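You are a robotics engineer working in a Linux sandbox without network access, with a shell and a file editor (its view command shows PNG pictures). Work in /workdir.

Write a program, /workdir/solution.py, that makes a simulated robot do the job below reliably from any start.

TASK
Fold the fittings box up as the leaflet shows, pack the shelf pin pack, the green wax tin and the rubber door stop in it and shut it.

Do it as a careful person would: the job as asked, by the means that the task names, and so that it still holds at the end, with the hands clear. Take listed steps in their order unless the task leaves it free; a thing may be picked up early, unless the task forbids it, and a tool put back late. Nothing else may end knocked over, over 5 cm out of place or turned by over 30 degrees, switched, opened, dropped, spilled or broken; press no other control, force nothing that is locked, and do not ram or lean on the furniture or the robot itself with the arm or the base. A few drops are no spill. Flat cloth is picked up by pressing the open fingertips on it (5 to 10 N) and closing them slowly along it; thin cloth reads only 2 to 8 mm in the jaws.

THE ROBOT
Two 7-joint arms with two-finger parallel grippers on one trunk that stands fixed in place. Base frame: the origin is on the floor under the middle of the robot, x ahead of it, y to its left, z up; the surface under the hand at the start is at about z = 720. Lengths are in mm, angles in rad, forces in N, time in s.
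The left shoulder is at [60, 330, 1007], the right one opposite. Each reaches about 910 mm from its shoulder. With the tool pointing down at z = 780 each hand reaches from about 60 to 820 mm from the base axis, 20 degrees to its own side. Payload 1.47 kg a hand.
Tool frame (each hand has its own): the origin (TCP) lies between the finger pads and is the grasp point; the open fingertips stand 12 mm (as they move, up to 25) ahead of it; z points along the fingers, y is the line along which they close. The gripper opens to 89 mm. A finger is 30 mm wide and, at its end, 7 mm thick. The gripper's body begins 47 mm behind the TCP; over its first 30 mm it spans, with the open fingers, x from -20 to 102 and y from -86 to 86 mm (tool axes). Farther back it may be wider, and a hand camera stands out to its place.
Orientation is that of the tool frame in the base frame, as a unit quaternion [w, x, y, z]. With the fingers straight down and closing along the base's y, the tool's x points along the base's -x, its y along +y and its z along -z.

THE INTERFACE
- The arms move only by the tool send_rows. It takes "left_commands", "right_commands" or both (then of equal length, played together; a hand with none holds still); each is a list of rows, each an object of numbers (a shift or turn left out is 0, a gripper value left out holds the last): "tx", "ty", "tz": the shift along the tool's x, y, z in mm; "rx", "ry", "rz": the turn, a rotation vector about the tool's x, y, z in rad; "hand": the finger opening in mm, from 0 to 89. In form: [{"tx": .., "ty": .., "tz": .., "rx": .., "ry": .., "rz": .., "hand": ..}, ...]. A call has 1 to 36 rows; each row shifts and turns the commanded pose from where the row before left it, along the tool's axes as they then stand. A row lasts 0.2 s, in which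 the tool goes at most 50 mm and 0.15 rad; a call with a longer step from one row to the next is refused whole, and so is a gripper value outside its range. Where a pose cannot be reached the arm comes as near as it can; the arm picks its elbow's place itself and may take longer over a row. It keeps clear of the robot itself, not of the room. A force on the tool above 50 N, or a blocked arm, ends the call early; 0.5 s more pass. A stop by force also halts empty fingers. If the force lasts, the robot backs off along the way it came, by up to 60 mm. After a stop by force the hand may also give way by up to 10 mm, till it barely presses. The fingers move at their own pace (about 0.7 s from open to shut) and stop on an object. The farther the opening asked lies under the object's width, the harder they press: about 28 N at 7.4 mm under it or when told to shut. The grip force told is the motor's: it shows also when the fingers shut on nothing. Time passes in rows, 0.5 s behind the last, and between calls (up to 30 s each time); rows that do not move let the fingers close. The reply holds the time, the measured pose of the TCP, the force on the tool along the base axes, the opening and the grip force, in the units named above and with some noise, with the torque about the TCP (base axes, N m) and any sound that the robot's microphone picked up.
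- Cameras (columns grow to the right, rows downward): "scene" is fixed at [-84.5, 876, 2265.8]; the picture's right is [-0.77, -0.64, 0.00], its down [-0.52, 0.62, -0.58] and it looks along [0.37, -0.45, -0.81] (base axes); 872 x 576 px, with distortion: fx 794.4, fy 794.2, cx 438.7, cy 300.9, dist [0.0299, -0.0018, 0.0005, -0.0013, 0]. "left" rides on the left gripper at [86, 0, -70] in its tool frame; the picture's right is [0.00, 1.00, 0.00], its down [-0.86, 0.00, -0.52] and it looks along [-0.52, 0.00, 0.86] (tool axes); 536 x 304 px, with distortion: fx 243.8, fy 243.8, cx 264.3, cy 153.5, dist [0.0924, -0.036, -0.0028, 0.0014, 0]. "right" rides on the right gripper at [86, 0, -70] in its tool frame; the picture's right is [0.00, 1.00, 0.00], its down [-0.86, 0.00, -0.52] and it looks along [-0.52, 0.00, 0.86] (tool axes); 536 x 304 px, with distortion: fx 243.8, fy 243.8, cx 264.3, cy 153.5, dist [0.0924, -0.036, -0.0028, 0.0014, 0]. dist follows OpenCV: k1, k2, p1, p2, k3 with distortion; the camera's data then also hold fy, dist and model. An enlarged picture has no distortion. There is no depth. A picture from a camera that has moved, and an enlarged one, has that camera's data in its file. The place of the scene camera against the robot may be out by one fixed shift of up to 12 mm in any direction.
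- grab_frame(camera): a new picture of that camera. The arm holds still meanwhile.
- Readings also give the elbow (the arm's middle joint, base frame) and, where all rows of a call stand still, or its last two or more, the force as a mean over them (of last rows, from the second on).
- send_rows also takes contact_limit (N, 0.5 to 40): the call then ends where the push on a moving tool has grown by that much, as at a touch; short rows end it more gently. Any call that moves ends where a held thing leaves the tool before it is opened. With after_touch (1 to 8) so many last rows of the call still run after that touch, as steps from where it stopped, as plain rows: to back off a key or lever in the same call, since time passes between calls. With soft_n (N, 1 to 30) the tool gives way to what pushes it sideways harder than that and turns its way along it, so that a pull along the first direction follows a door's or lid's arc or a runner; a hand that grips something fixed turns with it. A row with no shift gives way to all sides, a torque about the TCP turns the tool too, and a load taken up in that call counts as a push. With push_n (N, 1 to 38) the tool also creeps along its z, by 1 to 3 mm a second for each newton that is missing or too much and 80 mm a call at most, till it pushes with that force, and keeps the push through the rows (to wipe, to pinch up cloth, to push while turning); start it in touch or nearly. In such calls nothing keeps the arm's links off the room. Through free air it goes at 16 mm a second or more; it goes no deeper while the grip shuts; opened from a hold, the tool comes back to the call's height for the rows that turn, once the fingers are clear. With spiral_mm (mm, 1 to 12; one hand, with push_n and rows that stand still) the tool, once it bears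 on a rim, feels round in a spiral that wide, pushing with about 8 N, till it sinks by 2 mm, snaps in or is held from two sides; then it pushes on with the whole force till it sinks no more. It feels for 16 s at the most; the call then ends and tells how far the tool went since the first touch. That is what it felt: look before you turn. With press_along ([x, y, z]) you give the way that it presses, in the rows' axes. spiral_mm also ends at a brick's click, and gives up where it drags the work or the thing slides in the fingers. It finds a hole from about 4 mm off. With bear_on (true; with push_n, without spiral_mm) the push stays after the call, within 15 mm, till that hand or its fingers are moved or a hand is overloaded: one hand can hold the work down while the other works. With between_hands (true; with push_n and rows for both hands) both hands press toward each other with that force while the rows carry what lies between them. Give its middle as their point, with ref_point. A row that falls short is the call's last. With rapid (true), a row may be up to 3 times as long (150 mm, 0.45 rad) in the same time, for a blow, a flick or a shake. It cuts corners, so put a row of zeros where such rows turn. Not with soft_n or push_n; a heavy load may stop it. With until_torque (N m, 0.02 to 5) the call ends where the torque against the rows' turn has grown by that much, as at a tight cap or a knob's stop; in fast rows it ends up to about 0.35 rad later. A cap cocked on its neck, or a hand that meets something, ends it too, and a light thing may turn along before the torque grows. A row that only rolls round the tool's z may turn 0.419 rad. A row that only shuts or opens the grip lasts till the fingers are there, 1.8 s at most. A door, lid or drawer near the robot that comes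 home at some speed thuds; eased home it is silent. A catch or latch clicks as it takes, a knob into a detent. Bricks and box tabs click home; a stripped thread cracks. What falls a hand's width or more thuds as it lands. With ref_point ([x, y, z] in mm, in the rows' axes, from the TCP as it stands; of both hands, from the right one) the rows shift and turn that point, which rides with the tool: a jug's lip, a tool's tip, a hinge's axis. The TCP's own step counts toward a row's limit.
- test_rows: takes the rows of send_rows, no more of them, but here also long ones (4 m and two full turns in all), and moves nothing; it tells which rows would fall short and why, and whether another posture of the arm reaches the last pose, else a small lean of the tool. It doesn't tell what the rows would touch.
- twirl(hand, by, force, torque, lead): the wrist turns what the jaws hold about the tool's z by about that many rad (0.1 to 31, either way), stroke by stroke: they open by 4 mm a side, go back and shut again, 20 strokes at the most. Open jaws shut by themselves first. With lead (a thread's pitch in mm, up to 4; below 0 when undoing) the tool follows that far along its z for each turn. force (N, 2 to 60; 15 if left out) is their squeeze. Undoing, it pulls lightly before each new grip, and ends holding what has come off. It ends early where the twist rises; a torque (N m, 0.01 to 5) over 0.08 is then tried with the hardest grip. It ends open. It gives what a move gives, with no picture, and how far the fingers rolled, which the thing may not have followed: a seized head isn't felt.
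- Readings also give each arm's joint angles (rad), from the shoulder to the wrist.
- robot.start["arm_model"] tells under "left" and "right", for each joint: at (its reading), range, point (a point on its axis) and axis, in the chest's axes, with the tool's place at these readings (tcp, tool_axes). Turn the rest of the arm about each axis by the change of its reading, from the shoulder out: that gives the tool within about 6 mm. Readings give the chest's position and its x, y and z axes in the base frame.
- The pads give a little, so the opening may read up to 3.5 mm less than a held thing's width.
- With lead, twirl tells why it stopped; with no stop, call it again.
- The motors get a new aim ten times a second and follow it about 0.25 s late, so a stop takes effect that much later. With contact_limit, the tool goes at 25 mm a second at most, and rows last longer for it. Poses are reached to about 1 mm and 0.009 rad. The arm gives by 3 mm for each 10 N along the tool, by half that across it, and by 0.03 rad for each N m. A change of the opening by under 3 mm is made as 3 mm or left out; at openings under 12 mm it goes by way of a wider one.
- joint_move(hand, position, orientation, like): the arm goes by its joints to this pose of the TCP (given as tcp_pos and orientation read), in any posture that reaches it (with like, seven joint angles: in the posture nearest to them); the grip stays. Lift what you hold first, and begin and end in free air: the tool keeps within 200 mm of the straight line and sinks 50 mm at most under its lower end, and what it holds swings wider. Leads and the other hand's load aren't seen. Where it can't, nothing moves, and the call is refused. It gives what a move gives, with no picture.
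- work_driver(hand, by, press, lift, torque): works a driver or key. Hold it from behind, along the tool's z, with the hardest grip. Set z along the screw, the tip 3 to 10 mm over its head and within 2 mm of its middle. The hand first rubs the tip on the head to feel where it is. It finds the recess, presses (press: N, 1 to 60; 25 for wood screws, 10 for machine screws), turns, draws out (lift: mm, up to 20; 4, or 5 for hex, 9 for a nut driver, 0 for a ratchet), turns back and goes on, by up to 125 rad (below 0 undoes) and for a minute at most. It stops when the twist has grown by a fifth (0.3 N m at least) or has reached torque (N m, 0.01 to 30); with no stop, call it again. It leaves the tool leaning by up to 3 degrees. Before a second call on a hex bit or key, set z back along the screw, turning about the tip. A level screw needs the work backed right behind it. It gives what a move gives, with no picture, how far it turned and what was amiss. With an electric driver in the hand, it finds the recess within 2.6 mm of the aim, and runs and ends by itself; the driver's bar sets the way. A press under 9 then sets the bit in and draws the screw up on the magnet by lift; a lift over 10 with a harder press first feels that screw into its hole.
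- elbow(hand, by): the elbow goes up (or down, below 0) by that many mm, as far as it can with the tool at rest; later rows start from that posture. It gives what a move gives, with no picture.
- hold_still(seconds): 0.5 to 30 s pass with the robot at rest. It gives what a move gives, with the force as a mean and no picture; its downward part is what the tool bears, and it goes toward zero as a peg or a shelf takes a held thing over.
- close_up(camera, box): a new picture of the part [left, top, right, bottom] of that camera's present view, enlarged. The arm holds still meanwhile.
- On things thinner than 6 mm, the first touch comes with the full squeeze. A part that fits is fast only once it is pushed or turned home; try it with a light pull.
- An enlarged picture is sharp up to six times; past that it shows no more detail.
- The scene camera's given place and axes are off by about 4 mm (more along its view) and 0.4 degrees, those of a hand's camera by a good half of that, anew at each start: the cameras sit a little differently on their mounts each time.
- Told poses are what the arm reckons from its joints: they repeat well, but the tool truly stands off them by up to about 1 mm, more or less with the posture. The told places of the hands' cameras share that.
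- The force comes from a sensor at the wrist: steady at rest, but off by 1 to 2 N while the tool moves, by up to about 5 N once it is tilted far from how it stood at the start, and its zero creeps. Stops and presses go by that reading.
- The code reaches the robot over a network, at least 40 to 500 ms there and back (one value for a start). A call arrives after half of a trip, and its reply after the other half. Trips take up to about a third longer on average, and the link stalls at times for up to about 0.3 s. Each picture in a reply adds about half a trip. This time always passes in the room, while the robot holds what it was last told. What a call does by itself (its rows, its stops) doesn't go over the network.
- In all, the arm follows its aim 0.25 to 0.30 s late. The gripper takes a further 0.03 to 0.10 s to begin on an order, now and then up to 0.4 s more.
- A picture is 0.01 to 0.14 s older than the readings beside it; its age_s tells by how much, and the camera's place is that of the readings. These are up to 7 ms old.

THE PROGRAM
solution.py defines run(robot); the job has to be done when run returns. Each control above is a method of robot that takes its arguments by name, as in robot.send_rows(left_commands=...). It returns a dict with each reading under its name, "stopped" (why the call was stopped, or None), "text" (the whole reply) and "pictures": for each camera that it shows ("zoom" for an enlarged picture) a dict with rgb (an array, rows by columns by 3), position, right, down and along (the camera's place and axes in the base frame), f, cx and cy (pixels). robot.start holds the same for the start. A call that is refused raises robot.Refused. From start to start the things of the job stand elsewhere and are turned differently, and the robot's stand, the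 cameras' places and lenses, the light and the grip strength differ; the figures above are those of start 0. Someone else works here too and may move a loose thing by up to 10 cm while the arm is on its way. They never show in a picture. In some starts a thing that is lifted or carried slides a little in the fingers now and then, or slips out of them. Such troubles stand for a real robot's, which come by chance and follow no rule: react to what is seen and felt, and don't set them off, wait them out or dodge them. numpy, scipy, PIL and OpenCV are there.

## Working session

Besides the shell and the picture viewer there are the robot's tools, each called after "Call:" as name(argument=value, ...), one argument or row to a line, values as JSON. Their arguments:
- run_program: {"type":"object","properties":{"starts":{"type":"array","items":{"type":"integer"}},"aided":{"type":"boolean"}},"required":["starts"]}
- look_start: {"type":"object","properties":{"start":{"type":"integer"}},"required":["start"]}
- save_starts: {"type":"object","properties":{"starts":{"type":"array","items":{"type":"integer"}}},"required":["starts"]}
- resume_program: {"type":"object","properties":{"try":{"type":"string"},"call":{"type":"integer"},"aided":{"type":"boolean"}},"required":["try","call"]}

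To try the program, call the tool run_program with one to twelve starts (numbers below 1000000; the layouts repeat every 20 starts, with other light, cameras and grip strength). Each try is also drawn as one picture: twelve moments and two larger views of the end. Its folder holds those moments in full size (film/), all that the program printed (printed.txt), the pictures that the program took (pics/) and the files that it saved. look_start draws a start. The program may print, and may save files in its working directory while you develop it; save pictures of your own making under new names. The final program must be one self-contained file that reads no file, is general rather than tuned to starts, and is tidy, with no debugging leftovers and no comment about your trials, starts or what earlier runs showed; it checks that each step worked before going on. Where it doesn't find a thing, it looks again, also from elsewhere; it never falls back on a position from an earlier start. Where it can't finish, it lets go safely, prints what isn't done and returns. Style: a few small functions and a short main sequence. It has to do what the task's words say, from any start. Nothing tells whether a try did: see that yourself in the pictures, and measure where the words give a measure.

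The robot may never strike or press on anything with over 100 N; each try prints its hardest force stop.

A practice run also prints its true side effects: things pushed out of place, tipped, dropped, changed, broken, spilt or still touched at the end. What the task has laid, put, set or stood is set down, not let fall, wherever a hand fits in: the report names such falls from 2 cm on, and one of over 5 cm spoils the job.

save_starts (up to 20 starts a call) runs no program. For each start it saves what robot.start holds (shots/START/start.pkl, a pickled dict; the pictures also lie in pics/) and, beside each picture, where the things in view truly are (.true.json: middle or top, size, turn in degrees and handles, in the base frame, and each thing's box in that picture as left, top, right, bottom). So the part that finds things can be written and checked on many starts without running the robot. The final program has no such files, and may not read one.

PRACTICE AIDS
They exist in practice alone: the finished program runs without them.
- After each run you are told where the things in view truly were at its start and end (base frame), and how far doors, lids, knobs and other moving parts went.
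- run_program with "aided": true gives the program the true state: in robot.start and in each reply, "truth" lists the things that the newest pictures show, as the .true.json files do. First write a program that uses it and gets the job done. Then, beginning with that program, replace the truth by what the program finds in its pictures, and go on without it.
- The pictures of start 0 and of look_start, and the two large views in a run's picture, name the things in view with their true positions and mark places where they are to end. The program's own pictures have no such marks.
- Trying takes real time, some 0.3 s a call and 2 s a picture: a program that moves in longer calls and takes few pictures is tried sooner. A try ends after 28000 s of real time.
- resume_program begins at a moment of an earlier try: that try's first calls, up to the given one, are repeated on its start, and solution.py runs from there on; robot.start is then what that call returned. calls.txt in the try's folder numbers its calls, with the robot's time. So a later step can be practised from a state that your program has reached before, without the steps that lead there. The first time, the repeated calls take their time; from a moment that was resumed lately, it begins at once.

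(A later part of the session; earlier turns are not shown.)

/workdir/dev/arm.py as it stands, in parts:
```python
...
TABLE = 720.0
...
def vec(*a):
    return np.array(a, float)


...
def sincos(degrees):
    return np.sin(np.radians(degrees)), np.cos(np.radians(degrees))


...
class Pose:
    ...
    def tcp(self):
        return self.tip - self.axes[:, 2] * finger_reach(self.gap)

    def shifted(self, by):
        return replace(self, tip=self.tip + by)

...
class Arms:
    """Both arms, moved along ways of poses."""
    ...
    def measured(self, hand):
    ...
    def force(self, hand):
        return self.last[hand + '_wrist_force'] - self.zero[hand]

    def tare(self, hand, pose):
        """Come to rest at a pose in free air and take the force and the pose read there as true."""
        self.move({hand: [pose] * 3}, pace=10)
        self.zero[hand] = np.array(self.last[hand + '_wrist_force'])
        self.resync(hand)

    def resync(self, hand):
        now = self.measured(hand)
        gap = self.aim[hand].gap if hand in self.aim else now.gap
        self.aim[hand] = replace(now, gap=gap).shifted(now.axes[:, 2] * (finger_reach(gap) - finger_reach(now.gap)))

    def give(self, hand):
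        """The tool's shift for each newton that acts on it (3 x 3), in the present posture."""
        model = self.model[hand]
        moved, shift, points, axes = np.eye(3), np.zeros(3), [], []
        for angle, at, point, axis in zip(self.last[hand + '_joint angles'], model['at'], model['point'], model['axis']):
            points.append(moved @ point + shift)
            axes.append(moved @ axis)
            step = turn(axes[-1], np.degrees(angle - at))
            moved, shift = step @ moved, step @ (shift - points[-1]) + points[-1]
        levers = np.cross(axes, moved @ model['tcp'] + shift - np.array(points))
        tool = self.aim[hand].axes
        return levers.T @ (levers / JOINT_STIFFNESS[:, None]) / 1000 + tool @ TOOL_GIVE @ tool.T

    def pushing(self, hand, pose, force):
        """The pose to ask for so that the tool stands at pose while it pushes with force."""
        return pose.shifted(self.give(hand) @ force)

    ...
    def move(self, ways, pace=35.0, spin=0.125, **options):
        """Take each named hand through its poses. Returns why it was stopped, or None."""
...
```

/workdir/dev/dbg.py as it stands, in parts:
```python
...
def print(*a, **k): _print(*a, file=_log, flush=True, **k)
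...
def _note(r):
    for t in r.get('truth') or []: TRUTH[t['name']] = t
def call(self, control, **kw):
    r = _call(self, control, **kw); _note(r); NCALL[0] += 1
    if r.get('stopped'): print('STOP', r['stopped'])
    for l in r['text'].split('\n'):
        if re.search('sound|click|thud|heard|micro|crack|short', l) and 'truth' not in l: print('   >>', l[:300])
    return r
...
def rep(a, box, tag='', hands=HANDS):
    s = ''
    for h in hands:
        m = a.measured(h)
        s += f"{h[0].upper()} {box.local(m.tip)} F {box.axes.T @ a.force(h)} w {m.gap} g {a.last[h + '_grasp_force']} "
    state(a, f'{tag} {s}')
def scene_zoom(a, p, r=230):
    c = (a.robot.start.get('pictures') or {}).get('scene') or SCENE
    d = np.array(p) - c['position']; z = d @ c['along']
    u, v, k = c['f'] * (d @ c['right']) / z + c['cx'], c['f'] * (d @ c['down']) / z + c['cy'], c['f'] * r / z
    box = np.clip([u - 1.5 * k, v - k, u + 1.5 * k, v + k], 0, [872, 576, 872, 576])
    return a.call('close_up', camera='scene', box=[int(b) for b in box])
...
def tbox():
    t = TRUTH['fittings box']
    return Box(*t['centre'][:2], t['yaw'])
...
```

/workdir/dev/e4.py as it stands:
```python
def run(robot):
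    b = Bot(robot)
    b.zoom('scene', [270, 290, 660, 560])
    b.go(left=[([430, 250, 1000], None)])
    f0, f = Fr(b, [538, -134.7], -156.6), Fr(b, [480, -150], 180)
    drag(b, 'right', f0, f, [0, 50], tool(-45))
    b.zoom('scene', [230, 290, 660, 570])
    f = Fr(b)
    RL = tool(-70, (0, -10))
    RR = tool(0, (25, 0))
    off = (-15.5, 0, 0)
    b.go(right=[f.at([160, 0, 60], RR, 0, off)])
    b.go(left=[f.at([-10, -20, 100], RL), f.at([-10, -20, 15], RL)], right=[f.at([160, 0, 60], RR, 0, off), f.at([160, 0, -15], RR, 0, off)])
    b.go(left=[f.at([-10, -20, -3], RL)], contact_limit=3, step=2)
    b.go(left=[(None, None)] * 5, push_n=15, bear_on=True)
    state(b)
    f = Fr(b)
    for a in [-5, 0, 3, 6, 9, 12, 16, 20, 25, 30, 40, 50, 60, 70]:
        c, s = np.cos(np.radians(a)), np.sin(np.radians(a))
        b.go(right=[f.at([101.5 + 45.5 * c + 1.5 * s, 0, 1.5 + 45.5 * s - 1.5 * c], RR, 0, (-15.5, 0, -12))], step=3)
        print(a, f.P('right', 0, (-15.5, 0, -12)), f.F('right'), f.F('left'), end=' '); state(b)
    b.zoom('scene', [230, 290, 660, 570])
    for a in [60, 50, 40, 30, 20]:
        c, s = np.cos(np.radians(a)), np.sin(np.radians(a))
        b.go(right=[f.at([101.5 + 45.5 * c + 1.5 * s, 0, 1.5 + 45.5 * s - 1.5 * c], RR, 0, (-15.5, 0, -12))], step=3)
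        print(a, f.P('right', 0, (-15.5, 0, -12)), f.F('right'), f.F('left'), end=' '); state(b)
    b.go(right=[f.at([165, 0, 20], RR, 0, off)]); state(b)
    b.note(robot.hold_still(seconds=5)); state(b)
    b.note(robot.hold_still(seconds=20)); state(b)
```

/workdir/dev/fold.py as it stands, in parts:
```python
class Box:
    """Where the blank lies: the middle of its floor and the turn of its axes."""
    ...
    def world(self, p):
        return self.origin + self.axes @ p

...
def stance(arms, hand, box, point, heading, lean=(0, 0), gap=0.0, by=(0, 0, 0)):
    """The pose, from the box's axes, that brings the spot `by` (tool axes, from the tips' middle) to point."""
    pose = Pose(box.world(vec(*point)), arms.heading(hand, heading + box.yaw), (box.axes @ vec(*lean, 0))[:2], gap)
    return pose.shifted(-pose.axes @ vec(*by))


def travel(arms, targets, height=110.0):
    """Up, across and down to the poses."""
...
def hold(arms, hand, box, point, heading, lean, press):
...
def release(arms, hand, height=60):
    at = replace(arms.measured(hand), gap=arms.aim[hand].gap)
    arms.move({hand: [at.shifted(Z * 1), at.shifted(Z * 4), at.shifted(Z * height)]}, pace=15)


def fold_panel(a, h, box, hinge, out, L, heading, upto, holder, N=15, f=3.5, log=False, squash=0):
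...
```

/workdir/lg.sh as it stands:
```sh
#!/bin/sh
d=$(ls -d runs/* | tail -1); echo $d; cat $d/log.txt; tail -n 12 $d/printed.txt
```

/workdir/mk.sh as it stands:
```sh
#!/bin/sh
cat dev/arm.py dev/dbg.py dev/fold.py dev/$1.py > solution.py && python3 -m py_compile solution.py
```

```bash
cd /workdir && ./lg.sh | cut -c1-220; tail -2 $(ls -d runs/* | tail -1)/calls.txt
```

```text
runs/041_start1
hold L [-39.7 140.5   3.5] F [ 0.1 -1.5 29.7] w 0.0 g 21.4 R [140.1 229.9 109.1] F [0.1 0.4 0.1] w 0.0 g 20.7  [7] t 410.2 box [515.0, -20.0, 722.0] 180.0 0 | front_wall=89.4 inner_wall=90.5 Lback_ear=89.9 Lside=89.7 Rba
down L [-39.7 140.5   3.5] F [ 0.3 -1.7 29.7] w 0.0 g 20.7 R [147.4 215.   -1.5] F [-0.2  0.1  0. ] w 0.0 g 20.7  [10] t 414.9 box [515.0, -20.0, 722.0] 180.0 0 | 
down L [-39.7 140.4   3.5] F [ 0.1 -1.5 29.6] w 0.0 g 20.5 R [147.6 215.1  -2.2] F [1.3 0.4 4.4] w 0.0 g 21.4  [11] t 416.2 box [515.0, -20.0, 722.0] 180.0 0 | 
press L [-39.7 140.3   3.6] F [-7.3 -1.2 29.8] w 0.0 g 21.3 R [142.3 214.7  -2.5] F [15.6  0.5  5.3] w 0.0 g 21.1  [13] t 419.8 box [515.0, -20.0, 722.0] 180.0 0 | 
press L [-39.7 140.3   3.6] F [-7.4 -1.2 29.5] w 0.0 g 20.8 R [142.3 214.8  -2.4] F [17.9  1.4  7.2] w 0.0 g 20.8  [14] t 421.1 box [515.0, -20.0, 722.0] 180.0 0 | 
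5 L [-40.  140.4   3.6] F [-7.5 -1.1 29.5] w 0.0 g 20.7 R [141.5 215.7  -0.5] F [14.6  1.7  0.2] w 0.0 g 20.8  [15] t 422.4 box [515.0, -20.0, 722.0] -180.0 0 | Rlid_wing=2.9
10 L [-40.1 140.4   3.6] F [-7.5 -1.  29.4] w 0.0 g 20.8 R [140.9 215.6   2.1] F [14.8  0.9 -0.6] w 0.0 g 20.9  [16] t 423.5 box [515.0, -20.0, 722.0] -180.0 0 | Rlid_wing=7.2
15 L [-40.1 140.4   3.6] F [-7.6 -0.9 29.5] w 0.0 g 20.6 R [140.6 215.8   4.4] F [15.2  1.9 -0.7] w 0.0 g 21.1  [17] t 424.6 box [515.0, -20.0, 722.0] -180.0 0 | Rlid_wing=11.0
20 L [-40.3 140.5   3.6] F [-7.6 -0.8 29.3] w 0.0 g 21.2 R [139.9 216.    6.9] F [14.4  1.  -1.3] w 0.0 g 20.9  [18] t 425.7 box [514.0, -20.0, 722.0] -180.0 0 | Rlid_wing=14.8
28 L [-40.3 140.5   3.6] F [-7.9 -0.6 29.1] w 0.0 g 21.3 R [138.3 216.1  11.3] F [14.3  2.1  0.7] w 0.0 g 21.4  [19] t 427.0 box [514.0, -20.0, 722.0] -180.0 0 | Rlid_wing=22.6
35 L [-40.3 140.5   3.6] F [-7.8 -0.7 29.2] w 0.0 g 21.0 R [136.6 216.2  14.5] F [14.1  2.3  2.1] w 0.0 g 21.0  [20] t 428.1 box [514.0, -20.0, 722.0] -180.0 0 | Rlid_wing=28.5
45 L [-40.3 140.5   3.6] F [-7.8 -0.8 29.1] w 0.0 g 21.0 R [134.3 215.9  17.5] F [16.4  1.7  5.2] w 0.0 g 21.4  [21] t 429.4 box [514.0, -20.0, 721.0] -180.0 0 | Rlid_wing=34.1
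55 L [-41.2 140.1   3.3] F [-1.2 -0.8 28.3] w 0.0 g 20.5 R [132.1 216.1  19.1] F [14.7  1.7  5.5] w 0.0 g 21.1  [22] t 430.7 box [515.0, -20.0, 721.0] -179.0 0 | Rlid_wing=35.9
65 L [-42.5 139.8   3.6] F [-3.3  0.6 27.2] w 0.0 g 20.9 R [128.9 216.2  20.2] F [18.   2.7  9.1] w 0.0 g 21.1  [23] t 432.0 box [515.0, -20.0, 721.0] -179.0 0 | Rlid_wing=38.0
80 L [-42.7 139.7   3.6] F [-3.6  0.7 27.2] w 0.0 g 21.1 R [113.5 216.   30.9] F [10.5  4.7 15.5] w 0.0 g 21.1  [24] t 433.7 box [516.0, -20.0, 722.0] -179.0 0 | Rlid_wing=68.1
90 L [-42.8 139.7   3.5] F [-3.5  0.4 27.2] w 0.0 g 20.7 R [103.2 215.8  33.5] F [ 4.8  6.1 14.7] w 0.0 g 20.8  [25] t 435.2 box [516.0, -20.0, 722.0] -179.0 0 | Rlid_wing=85.2
105 L [-42.8 139.7   3.5] F [-3.5  0.3 27.4] w 0.0 g 20.7 R [ 93.5 215.6  33.3] F [ 1.1  5.5 13.9] w 0.0 g 21.3  [26] t 436.7 box [516.0, -20.0, 722.0] -179.0 0 | Rlid_wing=100.9
120 L [-42.8 139.7   3.5] F [-3.1  0.1 27.7] w 0.0 g 20.7 R [ 91.4 214.1  25.3] F [3.2 0.2 2.7] w 0.0 g 20.4  [27] t 438.2 box [516.0, -20.0, 721.0] -179.0 0 | Rlid_wing=112.8
130 L [-42.8 139.7   3.5] F [-3.6  0.4 27.7] w 0.0 g 20.7 R [ 86.7 214.1  22.9] F [ 2.4 -0.2  3.6] w 0.0 g 21.3  [28] t 439.5 box [516.0, -20.0, 721.0] -179.0 0 | Rlid_wing=123.2
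140 L [-42.8 139.7   3.5] F [-3.4  0.2 27.6] w 0.0 g 20.6 R [ 82.4 214.1  19.9] F [ 1.8 -0.2  3.9] w 0.0 g 21.3  [29] t 440.8 box [516.0, -20.0, 721.0] -179.0 0 | Rlid_wing=133.2
150 L [-42.8 139.7   3.5] F [-3.4  0.4 27.6] w 0.0 g 21.1 R [ 79.4 214.   15.9] F [0.7 0.4 4.3] w 0.0 g 20.7  [30] t 442.1 box [516.0, -20.0, 721.0] -179.0 0 | Rlid_wing=143.0
160 L [-42.8 139.7   3.5] F [-3.2 -0.  27.8] w 0.0 g 21.2 R [ 76.3 213.7  10.6] F [-0.3  0.7  4.1] w 0.0 g 20.9  [31] t 443.4 box [516.0, -20.0, 721.0] -179.0 0 | Rlid_wing=155.2
170 L [-42.8 139.7   3.5] F [-3.2  0.1 27.8] w 0.0 g 21.2 R [ 75.1 213.8   6.5] F [-1.  -0.   4.6] w 0.0 g 21.0  [32] t 444.7 box [516.0, -20.0, 721.0] -179.0 0 | Rlid_wing=164.8
squash L [-42.7 139.7   3.6] F [-3.8  0.7 27.3] w 0.0 g 20.8 R [ 75.6 214.3   2.4] F [ 0.2  0.5 23.6] w 0.0 g 22.2  [33] t 446.8 box [516.0, -20.0, 722.0] -179.0 0 | Rlid_wing=172.0
squash L [-42.7 139.7   3.6] F [-4.1  1.  27. ] w 0.0 g 20.7 R [ 75.6 214.4   2.3] F [ 2.4  0.9 34. ] w 0.0 g 22.0  [34] t 448.3 box [516.0, -20.0, 722.0] -179.0 0 | 
off L [-42.7 139.7   3.5] F [-3.2 -0.  27.9] w 0.0 g 21.2 R [132.4 214.   55.6] F [-0.1  0.2  0. ] w 0.0 g 20.8  [35] t 452.8 box [516.0, -20.0, 722.0] -179.0 0 | Rlid_wing=99.6
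released L [-42.8 138.8 124. ] F [ 0.  -0.2 -0.2] w 0.0 g 21.1 R [132.1 214.1  55.2] F [-0.1  0.1  0.1] w 0.0 g 21.0  [36] t 455.7 box [516.0, -20.0, 721.0] -179.0 0 | 
196 455.7 s send_rows
197 455.9 s close_up
```

```bash
cd /workdir && cat > dev/e17.py <<'EOF'
def feel(a, h, p, tag):
    travel(a, {h: p.shifted(Z * 20)})
    a.tare(h, p.shifted(Z * 6))
    a.move({h: [p.shifted(-Z * 6)]}, pace=1, contact_limit=3)
    m = a.measured(h)
    print(tag, h, 'tip', m.tip, 'F', a.force(h), 'lean', m.lean, 'joints', a.last[h + '_joint angles'])
    a.move({h: [p.shifted(Z * 30)]})
def run(robot):
    a = Arms(robot); _note(robot.start)
    h = 'right'
    p = Pose(vec(400, -400, TABLE), -90, vec(0, 0), 0)
    feel(a, h, p, 'first')
    a.call('close_up', camera=h, box=[230, 150, 300, 230])
    a.move({h: [replace(a.aim[h], gap=50)] * 4 + [a.aim[h]] * 5})
    a.call('close_up', camera=h, box=[230, 150, 300, 230])
    feel(a, h, p, 'reopened')
    feel(a, h, replace(p, heading=0), 'h0')
    feel(a, h, replace(p, heading=90), 'h90')
    feel(a, h, replace(p, heading=180), 'h180')
    feel(a, h, replace(p, heading=180).shifted(X * 250), 'far180')
    feel(a, h, replace(p, heading=90).shifted(X * 250), 'far90')
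    feel(a, h, replace(p, heading=0).shifted(X * 250), 'far0')
    feel(a, h, replace(p, heading=-90).shifted(X * 250), 'far-90')
    feel(a, h, p, 'again')
EOF
./mk.sh e17
```

```text
(no output)
```

Call:
resume_program(
  try="038_start1",
  call=160,
  aided=true,
)

```text
start 1: the program ran to its end; ended at 489 s after 44 calls; force stops 0; side effects: none; picture: runs/042_start1/film.png
truly, at the start (base frame, mm): fittings box middle [538.0, -135.0, 722.0], turned -157.0 degrees; shelf pin pack middle [634.0, 244.0, 733.0], turned 9.0 degrees; fittings box inside top [539.0, -136.0, 723.0], turned -157.0 degrees; green wax tin middle [458.0, 93.0, 732.0], turned -17.0 degrees; rubber door stop middle [559.0, 119.0, 735.0], turned -4.0 degrees; fittings box right side middle [424.0, -184.0, 722.0], turned to -0.0 degrees (shut 90.0, open 0.0); fittings box inner wall middle [478.0, 3.0, 722.0], turned to 0.0 degrees (shut 90.0, open 0.0); watch cushion middle [433.0, 370.0, 737.0], turned -90.0 degrees; fittings box right front ear middle [384.0, -91.0, 722.0], turned to -0.0 degrees (shut 90.0, open 0.0); fittings box right back ear middle [464.0, -275.0, 722.0], turned to 0.0 degrees (shut 90.0, open 0.0); watch cushion middle [513.0, 370.0, 737.0], turned -90.0 degrees; fittings box wall top middle [488.0, -20.0, 722.0], turned to 0.0 degrees (shut 90.0, open 0.0); fittings box front wall middle [498.0, -44.0, 722.0], turned to -0.0 degrees (shut 90.0, open 0.0); fittings box back wall middle [577.0, -226.0, 722.0], turned to -0.1 degrees (shut 90.0, open 0.0); watch cushion middle [593.0, 370.0, 737.0], turned -90.0 degrees; fittings box left front ear middle [611.0, 8.0, 722.0], turned to -0.0 degrees (shut 90.0, open 0.0)
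truly, at the end (base frame, mm): fittings box middle [515.0, -20.0, 721.0], turned 180.0 degrees; shelf pin pack middle [561.0, -20.0, 736.0], turned 0.0 degrees; fittings box inside top [515.0, -22.0, 723.0], turned 180.0 degrees; green wax tin middle [471.0, 8.0, 735.0], turned 73.0 degrees; rubber door stop middle [469.0, -51.0, 738.0], turned 86.0 degrees; fittings box wall top middle [515.0, 54.0, 767.0], turned to 88.5 degrees (shut 90.0, open 0.0); fittings box inner wall middle [515.0, 50.0, 745.0], turned to 90.5 degrees (shut 90.0, open 0.0); fittings box front wall middle [515.0, 57.0, 744.0], turned to 89.4 degrees (shut 90.0, open 0.0); fittings box left front ear middle [588.0, 53.0, 744.0], turned to 89.6 degrees (shut 90.0, open 0.0); fittings box lid flap middle [514.0, -303.0, 722.0], turned to 0.0 degrees (shut 90.0, open 0.0); fittings box left side middle [617.0, -20.0, 744.0], turned to 89.7 degrees (shut 90.0, open 0.0); fittings box right lid wing middle [400.0, -216.0, 722.0], turned to 0.0 degrees (shut 90.0, open 0.0); fittings box left back ear middle [591.0, -93.0, 744.0], turned to 89.9 degrees (shut 90.0, open 0.0); fittings box back wall middle [515.0, -119.0, 721.0], turned to -0.0 degrees (shut 90.0, open 0.0); fittings box lid middle [514.0, -213.0, 721.0], turned to 0.0 degrees (shut 90.0, open 0.0); fittings box left lid wing middle [629.0, -216.0, 722.0], turned to 0.0 degrees (shut 90.0, open 0.0)
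truly, parts that move: fittings box right side turns from 90 (shut) to 0 (open) degrees: -0 at the start, -0 to 89.7 on the way, 89.7 at the end; fittings box inner wall turns from 90 (shut) to 0 (open) degrees: 0 at the start, 0 to 90.5 on the way, 90.5 at the end; fittings box right front ear turns from 90 (shut) to 0 (open) degrees: -0 at the start, -0 to -0 on the way, -0 at the end; fittings box right back ear turns from 90 (shut) to 0 (open) degrees: 0 at the start, 0 to 83.5 on the way, 83.5 at the end; fittings box wall top turns from 90 (shut) to 0 (open) degrees: 0 at the start, 0 to 88.5 on the way, 88.5 at the end; fittings box front wall turns from 90 (shut) to 0 (open) degrees: -0 at the start, -0 to 89.4 on the way, 89.4 at the end; fittings box back wall turns from 90 (shut) to 0 (open) degrees: -0.1 at the start, -0.1 to -0 on the way, -0 at the end; fittings box left front ear turns from 90 (shut) to 0 (open) degrees: -0 at the start, -0 to 89.6 on the way, 89.6 at the end
```

```bash
cd /workdir && ./lg.sh | grep -v STOP | cut -c1-220; ls $(ls -d runs/* | tail -1)/pics
```

```text
runs/042_start1
first right tip [ 400.1 -399.3  717.9] F [0.1 0.1 0.4] lean [0.2 0.1] joints [-2.498, -0.199, 2.377, 2.676, 0.403, 0.351, 1.079]
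reopened right tip [ 399.7 -400.   718.1] F [ 0.  -0.1  0. ] lean [-0.2  0. ] joints [-2.398, -0.22, 2.288, 2.674, 0.49, 0.36, 1.012]
h0 right tip [ 399.9 -400.1  719.8] F [0.  0.  0.1] lean [ 0.2 -0.2] joints [-1.555, 0.466, 1.203, 2.62, -0.932, 0.546, 0.464]
h90 right tip [ 400.1 -399.6  719.9] F [ 0.1 -0.2 -0.1] lean [0.1 0.2] joints [-1.719, 0.862, 1.372, 2.576, -1.286, 0.894, -0.892]
h180 right tip [ 400.2 -400.4  720.2] F [0.  0.  0.1] lean [ 0.1 -0. ] joints [-1.78, 1.182, 1.449, 2.56, -1.445, 1.185, -2.407]
far180 right tip [ 650.  -399.4  722.2] F [-0.2  0.3  0.5] lean [-0. -0.] joints [-0.99, 1.283, 1.264, 1.606, -1.281, 1.265, -2.616]
far90 right tip [ 649.7 -400.3  721.8] F [ 0.2  0.3 -0.1] lean [-0.2 -0. ] joints [-0.934, 1.14, 1.107, 1.621, -1.117, 1.127, -1.091]
far0 right tip [ 650.  -400.   721.9] F [0.1 0.  0.3] lean [0.2 0.3] joints [-0.815, 0.984, 0.899, 1.632, -0.901, 0.993, 0.4]
far-90 right tip [ 650.  -400.1  721.8] F [-0.1  0.   0.4] lean [-0.2  0.1] joints [-0.651, 0.841, 0.644, 1.669, -0.641, 0.85, 1.834]
again right tip [ 399.7 -398.9  720.4] F [0.2 0.2 0. ] lean [ 0.2 -0.2] joints [-1.157, 0.209, 0.869, 2.672, -0.45, 0.37, 1.703]
212_zoom.json
212_zoom.png
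214_zoom.json
214_zoom.png
```

```bash
cd /workdir && cat > dev/e16.py <<'EOF'
def run(robot):
    a = Arms(robot); _note(robot.start)
    box = Box(516, -20, 181)
    travel(a, {'right': stance(a, 'right', box, (-140, 230, 110), 90)})
    hold(a, 'left', box, (30, 140), 0, (0, -25), 30); rep(a, box, 'hold')
    fold_panel(a, 'right', box, (-97, 215), (-1, 0), 38, 90, 170, 'left', N=15, f=4.5)
    release(a, 'left', 120); rep(a, box, 'released')
    box = tbox()
    travel(a, {'right': stance(a, 'right', box, (0, 310, 110), 0)})
    hold(a, 'left', box, (0, 135), 0, (0, -25), 30); rep(a, box, 'hold')
    fold_panel(a, 'right', box, (0, 265), (0, 1), 36, 0, 170, 'left', N=18, f=5.5, log=True)
    release(a, 'left', 120); rep(a, box, 'released')
    scene_zoom(a, box.world(vec(0, 150, 0)))
EOF
./mk.sh e16
```

```text
(no output)
```

Call:
resume_program(
  try="041_start1",
  call=196,
  aided=true,
)

```text
start 1: the program crashed; ended at 519 s after 29 calls; force stops 0; side effects: fb box lid is still touched; picture: runs/043_start1/film.png
truly, at the start (base frame, mm): fittings box middle [538.0, -135.0, 722.0], turned -157.0 degrees; shelf pin pack middle [634.0, 244.0, 733.0], turned 9.0 degrees; fittings box inside top [539.0, -136.0, 723.0], turned -157.0 degrees; green wax tin middle [458.0, 93.0, 732.0], turned -17.0 degrees; rubber door stop middle [559.0, 119.0, 735.0], turned -4.0 degrees; fittings box right side middle [424.0, -184.0, 722.0], turned to -0.0 degrees (shut 90.0, open 0.0); fittings box inner wall middle [478.0, 3.0, 722.0], turned to 0.0 degrees (shut 90.0, open 0.0); watch cushion middle [433.0, 370.0, 737.0], turned -90.0 degrees; fittings box right front ear middle [384.0, -91.0, 722.0], turned to -0.0 degrees (shut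 90.0, open 0.0); fittings box right back ear middle [464.0, -275.0, 722.0], turned to 0.0 degrees (shut 90.0, open 0.0); watch cushion middle [513.0, 370.0, 737.0], turned -90.0 degrees; fittings box wall top middle [488.0, -20.0, 722.0], turned to 0.0 degrees (shut 90.0, open 0.0); fittings box front wall middle [498.0, -44.0, 722.0], turned to -0.0 degrees (shut 90.0, open 0.0); fittings box back wall middle [577.0, -226.0, 722.0], turned to -0.1 degrees (shut 90.0, open 0.0); watch cushion middle [593.0, 370.0, 737.0], turned -90.0 degrees; fittings box left front ear middle [611.0, 8.0, 722.0], turned to -0.0 degrees (shut 90.0, open 0.0)
truly, at the end (base frame, mm): fittings box middle [516.0, -20.0, 721.0], turned -180.0 degrees; shelf pin pack middle [562.0, -20.0, 736.0], turned 1.0 degrees; fittings box inside top [516.0, -22.0, 723.0], turned -180.0 degrees; green wax tin middle [472.0, 7.0, 735.0], turned 74.0 degrees; rubber door stop middle [470.0, -51.0, 738.0], turned 86.0 degrees; fittings box back wall middle [517.0, -119.0, 721.0], turned to -0.1 degrees (shut 90.0, open 0.0); fittings box lid flap middle [518.0, -303.0, 722.0], turned to 0.1 degrees (shut 90.0, open 0.0); fittings box lid middle [518.0, -213.0, 721.0], turned to 0.1 degrees (shut 90.0, open 0.0); fittings box right back ear middle [440.0, -97.0, 744.0], turned to 83.5 degrees (shut 90.0, open 0.0); fittings box left back ear middle [593.0, -93.0, 744.0], turned to 89.9 degrees (shut 90.0, open 0.0); fittings box right lid wing middle [423.0, -217.0, 738.0], turned to 99.6 degrees (shut 90.0, open 0.0); fittings box left lid wing middle [617.0, -216.0, 738.0], turned to 82.4 degrees (shut 90.0, open 0.0); fittings box right side middle [414.0, -21.0, 744.0], turned to 89.6 degrees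 (shut 90.0, open 0.0); fittings box left side middle [618.0, -19.0, 744.0], turned to 89.7 degrees (shut 90.0, open 0.0); fittings box inner wall middle [515.0, 49.0, 745.0], turned to 90.6 degrees (shut 90.0, open 0.0); fittings box wall top middle [515.0, 53.0, 767.0], turned to 88.5 degrees (shut 90.0, open 0.0)
truly, parts that move: fittings box right side turns from 90 (shut) to 0 (open) degrees: -0 at the start, -0 to 89.7 on the way, 89.6 at the end; fittings box inner wall turns from 90 (shut) to 0 (open) degrees: 0 at the start, 0 to 90.6 on the way, 90.6 at the end; fittings box right front ear turns from 90 (shut) to 0 (open) degrees: -0 at the start, -0 to -0 on the way, -0 at the end; fittings box right back ear turns from 90 (shut) to 0 (open) degrees: 0 at the start, 0 to 83.5 on the way, 83.5 at the end; fittings box wall top turns from 90 (shut) to 0 (open) degrees: 0 at the start, 0 to 88.5 on the way, 88.5 at the end; fittings box front wall turns from 90 (shut) to 0 (open) degrees: -0 at the start, -0 to 89.4 on the way, 89.4 at the end; fittings box back wall turns from 90 (shut) to 0 (open) degrees: -0.1 at the start, -0.1 to -0 on the way, -0.1 at the end; fittings box left front ear turns from 90 (shut) to 0 (open) degrees: -0 at the start, -0 to -0 on the way, -0 at the end
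Traceback (most recent call last):
  File "solution.py", line 432, in run
    fold_panel(a, 'right', box, (0, 265), (0, 1), 36, 0, 170, 'left', N=18, f=5.5, log=True)
    ~~~~~~~~~~^^^^^^^^^^^^^^^^^^^^^^^^^^^^^^^^^^^^^^^^^^^^^^^^^^^^^^^^^^^^^^^^^^^^^^^^^^^^^^
  File "solution.py", line 301, in fold_panel
    travel(a, {h: at(L + 6, 20)})
    ~~~~~~^^^^^^^^^^^^^^^^^^^^^^^
  File "solution.py", line 270, in travel
    if arms.move(ways):
       ~~~~~~~~~^^^^^^
  File "solution.py", line 168, in move
    self.check_reached(hand)
    ~~~~~~~~~~~~~~~~~~^^^^^^
  File "solution.py", line 186, in check_reached
    raise Trouble(f'the {hand} hand cannot reach {aim.tip.round()}')
<run_path>.Trouble: the right hand cannot reach [ 516. -332.  740.]
```

```bash
cd /workdir && ./lg.sh | cut -c1-220; tail -2 $(ls -d runs/* | tail -1)/calls.txt
```

```text
runs/043_start1
hold L [ 30.4 139.9   3.3] F [ 0.3 -0.3 30.2] w 0.0 g 20.6 R [-139.1  229.4  110.7] F [0.1 0.4 0. ] w 0.0 g 21.3  [7] t 468.9 box [516.0, -20.0, 722.0] -179.0 0 | inner_wall=90.6 Lback_ear=89.9 Lside=89.7 Rback_ear=83.5 
down L [ 30.4 139.9   3.3] F [ 0.4 -0.6 30.3] w 0.0 g 20.8 R [-145.5  215.    -2.7] F [0.1 0.1 0. ] w 0.0 g 21.0  [10] t 473.8 box [516.0, -20.0, 722.0] -179.0 0 | 
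down L [ 30.4 139.9   3.3] F [ 0.5 -0.2 30.4] w 0.0 g 20.8 R [-145.3  214.9   -4.2] F [0.2 0.2 0. ] w 0.0 g 21.3  [11] t 475.1 box [516.0, -20.0, 722.0] -179.0 0 | 
down L [ 30.3 139.9   3.3] F [ 0.1 -0.1 30. ] w 0.0 g 20.9 R [-145.5  214.9   -4.5] F [1.8 0.1 4. ] w 0.0 g 21.0  [12] t 476.4 box [516.0, -20.0, 722.0] -179.0 0 | 
press L [ 30.3 139.8   3.1] F [ 4.7  0.5 28.7] w 0.0 g 20.8 R [-137.2  214.4   -4.4] F [-3.5 -0.2  5.8] w 0.0 g 20.6  [14] t 479.6 box [516.0, -20.0, 722.0] -179.0 0 | 
press L [ 30.3 139.8   3.1] F [ 4.8  0.4 29. ] w 0.0 g 20.6 R [-135.8  214.5   -4.4] F [-11.   -0.5   2.7] w 0.0 g 20.9  [15] t 481.3 box [516.0, -20.0, 722.0] -179.0 0 | 
press L [ 30.4 139.9   3.1] F [ 5.2  0.3 29. ] w 0.0 g 20.9 R [-135.1  215.1   -4.2] F [-13.7  -0.5   1.6] w 0.0 g 20.3  [16] t 482.6 box [516.0, -20.0, 722.0] -179.0 0 | 
45 L [ 31.  140.    3.1] F [ 5.8  0.4 29.3] w 0.0 g 20.2 R [-125.2  215.7   19.6] F [-12.5   0.6   4.3] w 0.0 g 21.3  [17] t 486.1 box [516.0, -20.0, 722.0] -180.0 0 | Llid_wing=40.9
170 L [ 30.8 139.8   3.3] F [-0.  -0.4 30.5] w 0.0 g 21.4 R [-69.  214.8   3.1] F [-1.4 -0.3  3.6] w 0.0 g 21.3  [18] t 491.4 box [516.0, -20.0, 722.0] -180.0 0 | Llid_wing=171.3
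off L [ 30.8 139.8   3.3] F [ 0.2 -0.4 30.4] w 0.0 g 21.0 R [-125.4  214.4   53.3] F [ 0.1 -0.  -0.1] w 0.0 g 20.6  [19] t 495.5 box [516.0, -20.0, 722.0] -180.0 0 | Llid_wing=82.4
released L [ 30.6 140.2 123.2] F [-0.3 -0.3  0.1] w 0.0 g 21.5 R [-125.7  214.7   52.5] F [ 0.1 -0.  -0.1] w 0.0 g 21.2  [20] t 498.4 box [516.0, -20.0, 721.0] -180.0 0 | 
   >> right hand out of reach, approached as far as the arm can: row 4 (row 4: joint 1, 3, 7 at its end (1 is at the shoulder); short by 3.0 mm and 0.087 rad)
hold L [  0.6 134.8   3.4] F [-0.3  0.5 29.7] w 0.0 g 21.2 R [ -2.2 307.1 109.7] F [ 0.2 -0.  -0.1] w 0.0 g 20.9  [28] t 517.6 box [516.0, -20.0, 721.0] -180.0 0 | 
   >> right hand out of reach, approached as far as the arm can: row 5 (row 5: joint 1, 3, 7 at its end (1 is at the shoulder); short by 20.0 mm and 0.017 rad)
  File "solution.py", line 301, in fold_panel
    travel(a, {h: at(L + 6, 20)})
    ~~~~~~^^^^^^^^^^^^^^^^^^^^^^^
  File "solution.py", line 270, in travel
    if arms.move(ways):
       ~~~~~~~~~^^^^^^
  File "solution.py", line 168, in move
    self.check_reached(hand)
    ~~~~~~~~~~~~~~~~~~^^^^^^
  File "solution.py", line 186, in check_reached
    raise Trouble(f'the {hand} hand cannot reach {aim.tip.round()}')
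<run_path>.Trouble: the right hand cannot reach [ 516. -332.  740.]
224 517.6 s send_rows
225 519.3 s send_rows
```

```bash
cd /workdir && cat > dev/e17.py <<'EOF'
def run(robot):
    a = Arms(robot); _note(robot.start)
    box = Box(516, -20, 180)
    h = 'right'
    p = stance(a, h, box, (-140, 215, 110), 90)
    travel(a, {h: p})
    print(a.last['right_joint angles'])
    q = Rotation.from_matrix(p.axes).as_quat()
    r = a.call('joint_move', hand=h, position=p.tcp.tolist(), orientation=[q[3], *q[:3]], like=[-0.65, 0.85, 0.65, 1.7, -0.65, 0.85, 1.8])
    print(a.last['right_joint angles'], a.last['t']); a.resync(h)
    def way(t, F=0):
        s, c = sincos(t)
        return a.pushing(h, stance(a, h, box, (-97 - (29 * c + 1.5 * s + 5.5), 215, 1.5 + 1.5 + 29 * s - 1.5 * c), 90), -Z * F)
    for top, wait, F in [(120, 0, 3), (120, 10, 3), (150, 0, 3), (150, 10, 3), (170, 0, 3), (170, 3, 3), (170, 10, 3), (170, 0, 20), (170, 10, 20), (170, 0, 35)]:
        a.move({h: [way(60).shifted(Z * 30), way(60)] + [way(t, 2) for t in range(70, top, 10)] + [way(top, F)] * 2}, pace=6); rep(a, box, f'{top} {wait} {F}', [h])
        if wait: a.call('hold_still', seconds=wait)
        a.move({h: [way(t) for t in range(top, 59, -10)] + [way(60).shifted(Z * 30)]}, pace=8); rep(a, box, 'off', [h])
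    a.call('hold_still', seconds=30); rep(a, box, 'later', [h])
EOF
./mk.sh e17; grep -n "498.4" runs/043_start1/calls.txt
```

```text
216:216 498.4 s send_rows
```

Call:
resume_program(
  try="043_start1",
  call=216,
  aided=true,
)

```text
start 1: the program ran to its end; ended at 665 s after 28 calls; force stops 0; side effects: none; picture: runs/044_start1/film.png
truly, at the start (base frame, mm): fittings box middle [538.0, -135.0, 722.0], turned -157.0 degrees; shelf pin pack middle [634.0, 244.0, 733.0], turned 9.0 degrees; fittings box inside top [539.0, -136.0, 723.0], turned -157.0 degrees; green wax tin middle [458.0, 93.0, 732.0], turned -17.0 degrees; rubber door stop middle [559.0, 119.0, 735.0], turned -4.0 degrees; fittings box right side middle [424.0, -184.0, 722.0], turned to -0.0 degrees (shut 90.0, open 0.0); fittings box inner wall middle [478.0, 3.0, 722.0], turned to 0.0 degrees (shut 90.0, open 0.0); watch cushion middle [433.0, 370.0, 737.0], turned -90.0 degrees; fittings box right front ear middle [384.0, -91.0, 722.0], turned to -0.0 degrees (shut 90.0, open 0.0); fittings box right back ear middle [464.0, -275.0, 722.0], turned to 0.0 degrees (shut 90.0, open 0.0); watch cushion middle [513.0, 370.0, 737.0], turned -90.0 degrees; fittings box wall top middle [488.0, -20.0, 722.0], turned to 0.0 degrees (shut 90.0, open 0.0); fittings box front wall middle [498.0, -44.0, 722.0], turned to -0.0 degrees (shut 90.0, open 0.0); fittings box back wall middle [577.0, -226.0, 722.0], turned to -0.1 degrees (shut 90.0, open 0.0); watch cushion middle [593.0, 370.0, 737.0], turned -90.0 degrees; fittings box left front ear middle [611.0, 8.0, 722.0], turned to -0.0 degrees (shut 90.0, open 0.0)
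truly, at the end (base frame, mm): fittings box middle [504.0, -17.0, 721.0], turned 172.0 degrees; shelf pin pack middle [550.0, -23.0, 736.0], turned -7.0 degrees; fittings box inside top [504.0, -19.0, 723.0], turned 172.0 degrees; green wax tin middle [465.0, 15.0, 735.0], turned 66.0 degrees; rubber door stop middle [455.0, -42.0, 738.0], turned 78.0 degrees; fittings box left lid wing middle [573.0, -225.0, 739.0], turned to 90.4 degrees (shut 90.0, open 0.0); fittings box back wall middle [491.0, -116.0, 721.0], turned to 0.0 degrees (shut 90.0, open 0.0); fittings box left back ear middle [570.0, -100.0, 744.0], turned to 89.9 degrees (shut 90.0, open 0.0); fittings box right back ear middle [418.0, -82.0, 744.0], turned to 83.5 degrees (shut 90.0, open 0.0); fittings box lid middle [478.0, -209.0, 721.0], turned to -0.0 degrees (shut 90.0, open 0.0); fittings box right lid wing middle [384.0, -199.0, 738.0], turned to 99.5 degrees (shut 90.0, open 0.0); fittings box lid flap middle [465.0, -298.0, 722.0], turned to 0.1 degrees (shut 90.0, open 0.0); fittings box left side middle [605.0, -31.0, 744.0], turned to 89.6 degrees (shut 90.0, open 0.0); fittings box right side middle [404.0, -3.0, 744.0], turned to 89.6 degrees (shut 90.0, open 0.0); fittings box wall top middle [514.0, 55.0, 767.0], turned to 88.5 degrees (shut 90.0, open 0.0); fittings box inner wall middle [514.0, 52.0, 745.0], turned to 90.6 degrees (shut 90.0, open 0.0)
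truly, parts that move: fittings box right side turns from 90 (shut) to 0 (open) degrees: -0 at the start, -0 to 89.6 on the way, 89.6 at the end; fittings box inner wall turns from 90 (shut) to 0 (open) degrees: 0 at the start, 0 to 90.6 on the way, 90.6 at the end; fittings box right front ear turns from 90 (shut) to 0 (open) degrees: -0 at the start, -0 to -0 on the way, -0 at the end; fittings box right back ear turns from 90 (shut) to 0 (open) degrees: 0 at the start, 0 to 83.5 on the way, 83.5 at the end; fittings box wall top turns from 90 (shut) to 0 (open) degrees: 0 at the start, 0 to 88.5 on the way, 88.5 at the end; fittings box front wall turns from 90 (shut) to 0 (open) degrees: -0 at the start, -0 to -0 on the way, -0 at the end; fittings box back wall turns from 90 (shut) to 0 (open) degrees: -0.1 at the start, -0.1 to -0 on the way, 0 at the end; fittings box left front ear turns from 90 (shut) to 0 (open) degrees: -0 at the start, -0 to -0 on the way, -0 at the end
```

```bash
cd /workdir && ./lg.sh | cut -c1-220; tail -2 $(ls -d runs/* | tail -1)/calls.txt
```

```text
runs/044_start1
[-2.456, -0.674, 2.461, 1.581, 0.469, 1.058, 1.449]
[-0.408, 0.689, 0.731, 1.588, -0.51, 1.059, 2.037] 504.0
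120 0 3 R [-89.1 215.6  27.2] F [-0.6  0.4  0.4] w 0.0 g 20.9  [3] t 509.5 box [510.0, -19.0, 721.0] 176.0 0 | inner_wall=90.6 Lback_ear=89.9 Llid_wing=95.9 Lside=89.7 Rback_ear=83.5 Rlid_wing=99.6 wall_top=88.5
off R [-118.6  214.6   57.4] F [-0.   0.4 -0.1] w 0.0 g 20.9  [4] t 512.5 box [510.0, -19.0, 721.0] 176.0 0 | Llid_wing=90.5
120 10 3 R [-89.2 215.4  27.1] F [-0.4  0.6  0.4] w 0.0 g 21.1  [5] t 516.8 box [510.0, -19.0, 721.0] 176.0 0 | Llid_wing=92.4
off R [-118.8  214.2   56.9] F [0.2 0.5 0. ] w 0.0 g 20.9  [7] t 530.4 box [510.0, -19.0, 721.0] 176.0 0 | Llid_wing=90.5
150 0 3 R [-77.4 215.2  16.5] F [-0.   0.4  0. ] w 0.0 g 21.1  [8] t 534.5 box [506.0, -18.0, 721.0] 174.0 0 | Llid_wing=93.7
off R [-119.2  215.    57. ] F [0.1 0.4 0. ] w 0.0 g 20.7  [9] t 538.0 box [506.0, -18.0, 721.0] 174.0 0 | Llid_wing=90.5
150 10 3 R [-78.1 215.4  17. ] F [-0.5  0.6  0.5] w 0.0 g 21.7  [10] t 542.1 box [506.0, -18.0, 721.0] 174.0 0 | 
off R [-119.2  215.2   56.5] F [0.2 0.5 0. ] w 0.0 g 20.6  [12] t 556.2 box [506.0, -18.0, 721.0] 174.0 0 | 
170 0 3 R [-74.1 215.1   7.1] F [-0.   0.5  0.1] w 0.0 g 20.6  [13] t 560.7 box [505.0, -18.0, 721.0] 173.0 0 | 
off R [-118.8  215.1   57.3] F [0.4 0.4 0.1] w 0.0 g 21.3  [14] t 564.6 box [505.0, -18.0, 721.0] 173.0 0 | 
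170 3 3 R [-73.7 214.8   6.9] F [0.1 0.5 0. ] w 0.0 g 20.9  [15] t 569.1 box [505.0, -18.0, 721.0] 173.0 0 | 
off R [-119.6  214.7   57. ] F [ 0.1  0.6 -0.1] w 0.0 g 20.8  [17] t 576.7 box [505.0, -18.0, 721.0] 173.0 0 | 
170 10 3 R [-74.4 215.2   7. ] F [0.3 0.4 0.2] w 0.0 g 21.1  [18] t 581.2 box [505.0, -18.0, 721.0] 173.0 0 | 
off R [-119.2  214.2   57.2] F [-0.   0.4  0.1] w 0.0 g 21.1  [20] t 595.8 box [505.0, -18.0, 721.0] 173.0 0 | 
170 0 20 R [-72.4 215.8   1.5] F [0.1 0.7 9.2] w 0.0 g 20.8  [21] t 600.7 box [505.0, -17.0, 721.0] 172.0 0 | 
off R [-119.2  214.4   57.3] F [0.2 0.4 0. ] w 0.0 g 20.7  [22] t 604.8 box [504.0, -17.0, 721.0] 172.0 0 | 
170 10 20 R [-71.8 216.4   1.4] F [1.3 2.1 9.5] w 0.0 g 20.8  [23] t 609.7 box [504.0, -17.0, 721.0] 172.0 0 | 
off R [-118.7  214.7   56.2] F [ 0.2  0.4 -0.1] w 0.0 g 21.3  [25] t 624.5 box [504.0, -17.0, 721.0] 172.0 0 | 
170 0 35 R [-72.1 215.8   1.6] F [ 3.8  1.9 24.3] w 0.0 g 21.3  [26] t 629.8 box [504.0, -17.0, 721.0] 172.0 0 | 
off R [-119.   214.2   56.8] F [0.2 0.2 0.3] w 0.0 g 20.9  [27] t 634.1 box [504.0, -17.0, 721.0] 172.0 0 | 
later R [-119.1  214.4   56.5] F [0.2 0.3 0. ] w 0.0 g 20.8  [28] t 664.8 box [504.0, -17.0, 721.0] 172.0 0 | 
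243 634.1 s send_rows
244 664.8 s hold_still
```

```bash
cd /workdir && sed -i "s/^    def way(t, F=0):/    hold(a, 'left', box, (30, 140), 0, (0, -25), 30)\n    def way(t, F=0):/" dev/e17.py && ./mk.sh e17
```

```text
(no output)
```

Call:
resume_program(
  try="043_start1",
  call=216,
  aided=true,
)

```text
start 1: the program ran to its end; ended at 672 s after 33 calls; force stops 0; side effects: fb box lid is still touched; picture: runs/045_start1/film.png
truly, at the start (base frame, mm): fittings box middle [538.0, -135.0, 722.0], turned -157.0 degrees; shelf pin pack middle [634.0, 244.0, 733.0], turned 9.0 degrees; fittings box inside top [539.0, -136.0, 723.0], turned -157.0 degrees; green wax tin middle [458.0, 93.0, 732.0], turned -17.0 degrees; rubber door stop middle [559.0, 119.0, 735.0], turned -4.0 degrees; fittings box right side middle [424.0, -184.0, 722.0], turned to -0.0 degrees (shut 90.0, open 0.0); fittings box inner wall middle [478.0, 3.0, 722.0], turned to 0.0 degrees (shut 90.0, open 0.0); watch cushion middle [433.0, 370.0, 737.0], turned -90.0 degrees; fittings box right front ear middle [384.0, -91.0, 722.0], turned to -0.0 degrees (shut 90.0, open 0.0); fittings box right back ear middle [464.0, -275.0, 722.0], turned to 0.0 degrees (shut 90.0, open 0.0); watch cushion middle [513.0, 370.0, 737.0], turned -90.0 degrees; fittings box wall top middle [488.0, -20.0, 722.0], turned to 0.0 degrees (shut 90.0, open 0.0); fittings box front wall middle [498.0, -44.0, 722.0], turned to -0.0 degrees (shut 90.0, open 0.0); fittings box back wall middle [577.0, -226.0, 722.0], turned to -0.1 degrees (shut 90.0, open 0.0); watch cushion middle [593.0, 370.0, 737.0], turned -90.0 degrees; fittings box left front ear middle [611.0, 8.0,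 722.0], turned to -0.0 degrees (shut 90.0, open 0.0)
truly, at the end (base frame, mm): fittings box middle [516.0, -20.0, 722.0], turned -180.0 degrees; shelf pin pack middle [562.0, -19.0, 736.0], turned 1.0 degrees; green wax tin middle [472.0, 7.0, 735.0], turned 74.0 degrees; rubber door stop middle [470.0, -51.0, 738.0], turned 86.0 degrees; fittings box back wall middle [517.0, -119.0, 721.0], turned to -0.1 degrees (shut 90.0, open 0.0); fittings box right back ear middle [440.0, -97.0, 744.0], turned to 83.5 degrees (shut 90.0, open 0.0); fittings box left lid wing middle [610.0, -216.0, 738.0], turned to 103.6 degrees (shut 90.0, open 0.0); fittings box lid middle [517.0, -213.0, 721.0], turned to 0.1 degrees (shut 90.0, open 0.0); fittings box right lid wing middle [423.0, -217.0, 738.0], turned to 99.5 degrees (shut 90.0, open 0.0); fittings box left back ear middle [593.0, -93.0, 744.0], turned to 89.9 degrees (shut 90.0, open 0.0); fittings box right side middle [414.0, -21.0, 744.0], turned to 89.6 degrees (shut 90.0, open 0.0); fittings box lid flap middle [518.0, -303.0, 722.0], turned to 0.1 degrees (shut 90.0, open 0.0); fittings box left side middle [618.0, -19.0, 744.0], turned to 89.6 degrees (shut 90.0, open 0.0); fittings box inner wall middle [515.0, 50.0, 745.0], turned to 90.6 degrees (shut 90.0, open 0.0); fittings box wall top middle [515.0, 53.0, 767.0], turned to 88.5 degrees (shut 90.0, open 0.0); fittings box front wall middle [515.0, 57.0, 744.0], turned to 89.3 degrees (shut 90.0, open 0.0)
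truly, parts that move: fittings box right side turns from 90 (shut) to 0 (open) degrees: -0 at the start, -0 to 89.6 on the way, 89.6 at the end; fittings box inner wall turns from 90 (shut) to 0 (open) degrees: 0 at the start, 0 to 90.6 on the way, 90.6 at the end; fittings box right front ear turns from 90 (shut) to 0 (open) degrees: -0 at the start, -0 to -0 on the way, -0 at the end; fittings box right back ear turns from 90 (shut) to 0 (open) degrees: 0 at the start, 0 to 83.5 on the way, 83.5 at the end; fittings box wall top turns from 90 (shut) to 0 (open) degrees: 0 at the start, 0 to 88.5 on the way, 88.5 at the end; fittings box front wall turns from 90 (shut) to 0 (open) degrees: -0 at the start, -0 to 89.3 on the way, 89.3 at the end; fittings box back wall turns from 90 (shut) to 0 (open) degrees: -0.1 at the start, -0.1 to -0 on the way, -0.1 at the end; fittings box left front ear turns from 90 (shut) to 0 (open) degrees: -0 at the start, -0 to -0 on the way, -0 at the end
```

```bash
cd /workdir && ./lg.sh | cut -c1-220; tail -2 $(ls -d runs/* | tail -1)/calls.txt
```

```text
runs/045_start1
[-2.456, -0.674, 2.461, 1.581, 0.469, 1.058, 1.449]
[-0.391, 0.689, 0.714, 1.578, -0.497, 1.065, 2.026] 503.5
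120 0 3 R [-88.6 215.7  26.9] F [-0.7  0.7  1.4] w 0.0 g 20.7  [8] t 517.3 box [516.0, -20.0, 722.0] -180.0 0 | front_wall=89.3 inner_wall=90.6 Lback_ear=89.9 Llid_wing=125.3 Lside=89.7 Rback_ear=83.5 Rlid_wing=99.6 Rsid
off R [-117.7  215.3   56.7] F [0.1 0.4 0.1] w 0.0 g 20.7  [9] t 520.2 box [516.0, -20.0, 722.0] -180.0 0 | Llid_wing=74.3
120 10 3 R [-88.6 215.4  26.7] F [-2.   0.6  0.3] w 0.0 g 20.7  [10] t 523.7 box [516.0, -20.0, 722.0] -180.0 0 | Llid_wing=125.4
off R [-117.6  215.5   56.8] F [ 0.2  0.4 -0.1] w 0.0 g 21.1  [12] t 537.2 box [516.0, -20.0, 722.0] -180.0 0 | Llid_wing=74.2
150 0 3 R [-77.9 215.2  17.5] F [-2.5  0.1  1.7] w 0.0 g 21.0  [13] t 541.3 box [516.0, -20.0, 722.0] -180.0 0 | Llid_wing=152.3
off R [-118.1  215.6   56.7] F [0.2 0.3 0. ] w 0.0 g 20.7  [14] t 544.8 box [516.0, -20.0, 722.0] -180.0 0 | Llid_wing=74.3
150 10 3 R [-77.9 215.2  17.3] F [-1.9 -0.   2. ] w 0.0 g 20.9  [15] t 549.0 box [516.0, -20.0, 722.0] -180.0 0 | Llid_wing=152.7
off R [-117.4  216.    57.1] F [ 0.1  0.6 -0.3] w 0.0 g 21.0  [17] t 563.4 box [516.0, -20.0, 722.0] -180.0 0 | Llid_wing=73.8
170 0 3 R [-73.9 215.5   8.7] F [-2.2 -0.1  2.9] w 0.0 g 21.4  [18] t 567.9 box [516.0, -20.0, 722.0] -180.0 0 | Llid_wing=171.0
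off R [-118.   215.8   57.2] F [0.1 0.6 0. ] w 0.0 g 20.4  [19] t 571.8 box [516.0, -20.0, 722.0] -180.0 0 | Llid_wing=78.1
170 3 3 R [-74.3 215.2   8.5] F [-2.1 -0.2  2.9] w 0.0 g 21.1  [20] t 576.3 box [516.0, -20.0, 722.0] -180.0 0 | Llid_wing=170.7
off R [-117.5  215.3   56.9] F [0.1 0.6 0.1] w 0.0 g 21.4  [22] t 583.9 box [516.0, -20.0, 722.0] -180.0 0 | Llid_wing=101.1
170 10 3 R [-73.3 215.4   8.2] F [-1.8  0.2  2.6] w 0.0 g 20.7  [23] t 588.4 box [516.0, -20.0, 722.0] -180.0 0 | Llid_wing=171.9
off R [-118.3  215.1   57.7] F [0.1 0.3 0. ] w 0.0 g 21.2  [25] t 603.0 box [516.0, -20.0, 722.0] -180.0 0 | Llid_wing=103.5
170 0 20 R [-73.8 215.4   7.5] F [ 1.6  2.  21. ] w 0.0 g 21.6  [26] t 607.9 box [516.0, -20.0, 721.0] -180.0 0 | Llid_wing=172.0
off R [-117.5  215.5   56.5] F [0.1 0.5 0.1] w 0.0 g 21.4  [27] t 612.0 box [516.0, -20.0, 722.0] -180.0 0 | Llid_wing=103.5
170 10 20 R [-74.  215.3   7.5] F [-1.   1.2 19.5] w 0.0 g 21.9  [28] t 616.9 box [516.0, -20.0, 721.0] -180.0 0 | Llid_wing=172.0
off R [-118.7  215.    56.7] F [-0.   0.4  0. ] w 0.0 g 20.9  [30] t 631.6 box [516.0, -20.0, 722.0] -180.0 0 | Llid_wing=103.6
170 0 35 R [-74.2 215.2   7.4] F [ 2.8  1.9 35.1] w 0.0 g 22.3  [31] t 637.0 box [516.0, -20.0, 722.0] -180.0 0 | Llid_wing=172.0
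off R [-118.4  215.    57. ] F [-0.   0.3  0.2] w 0.0 g 21.4  [32] t 641.2 box [516.0, -20.0, 722.0] -180.0 0 | Llid_wing=103.6
later R [-118.4  215.1   56.7] F [-0.1  0.3  0.1] w 0.0 g 21.1  [33] t 671.9 box [516.0, -20.0, 722.0] -180.0 0 | 
248 641.2 s send_rows
249 671.9 s hold_still
```

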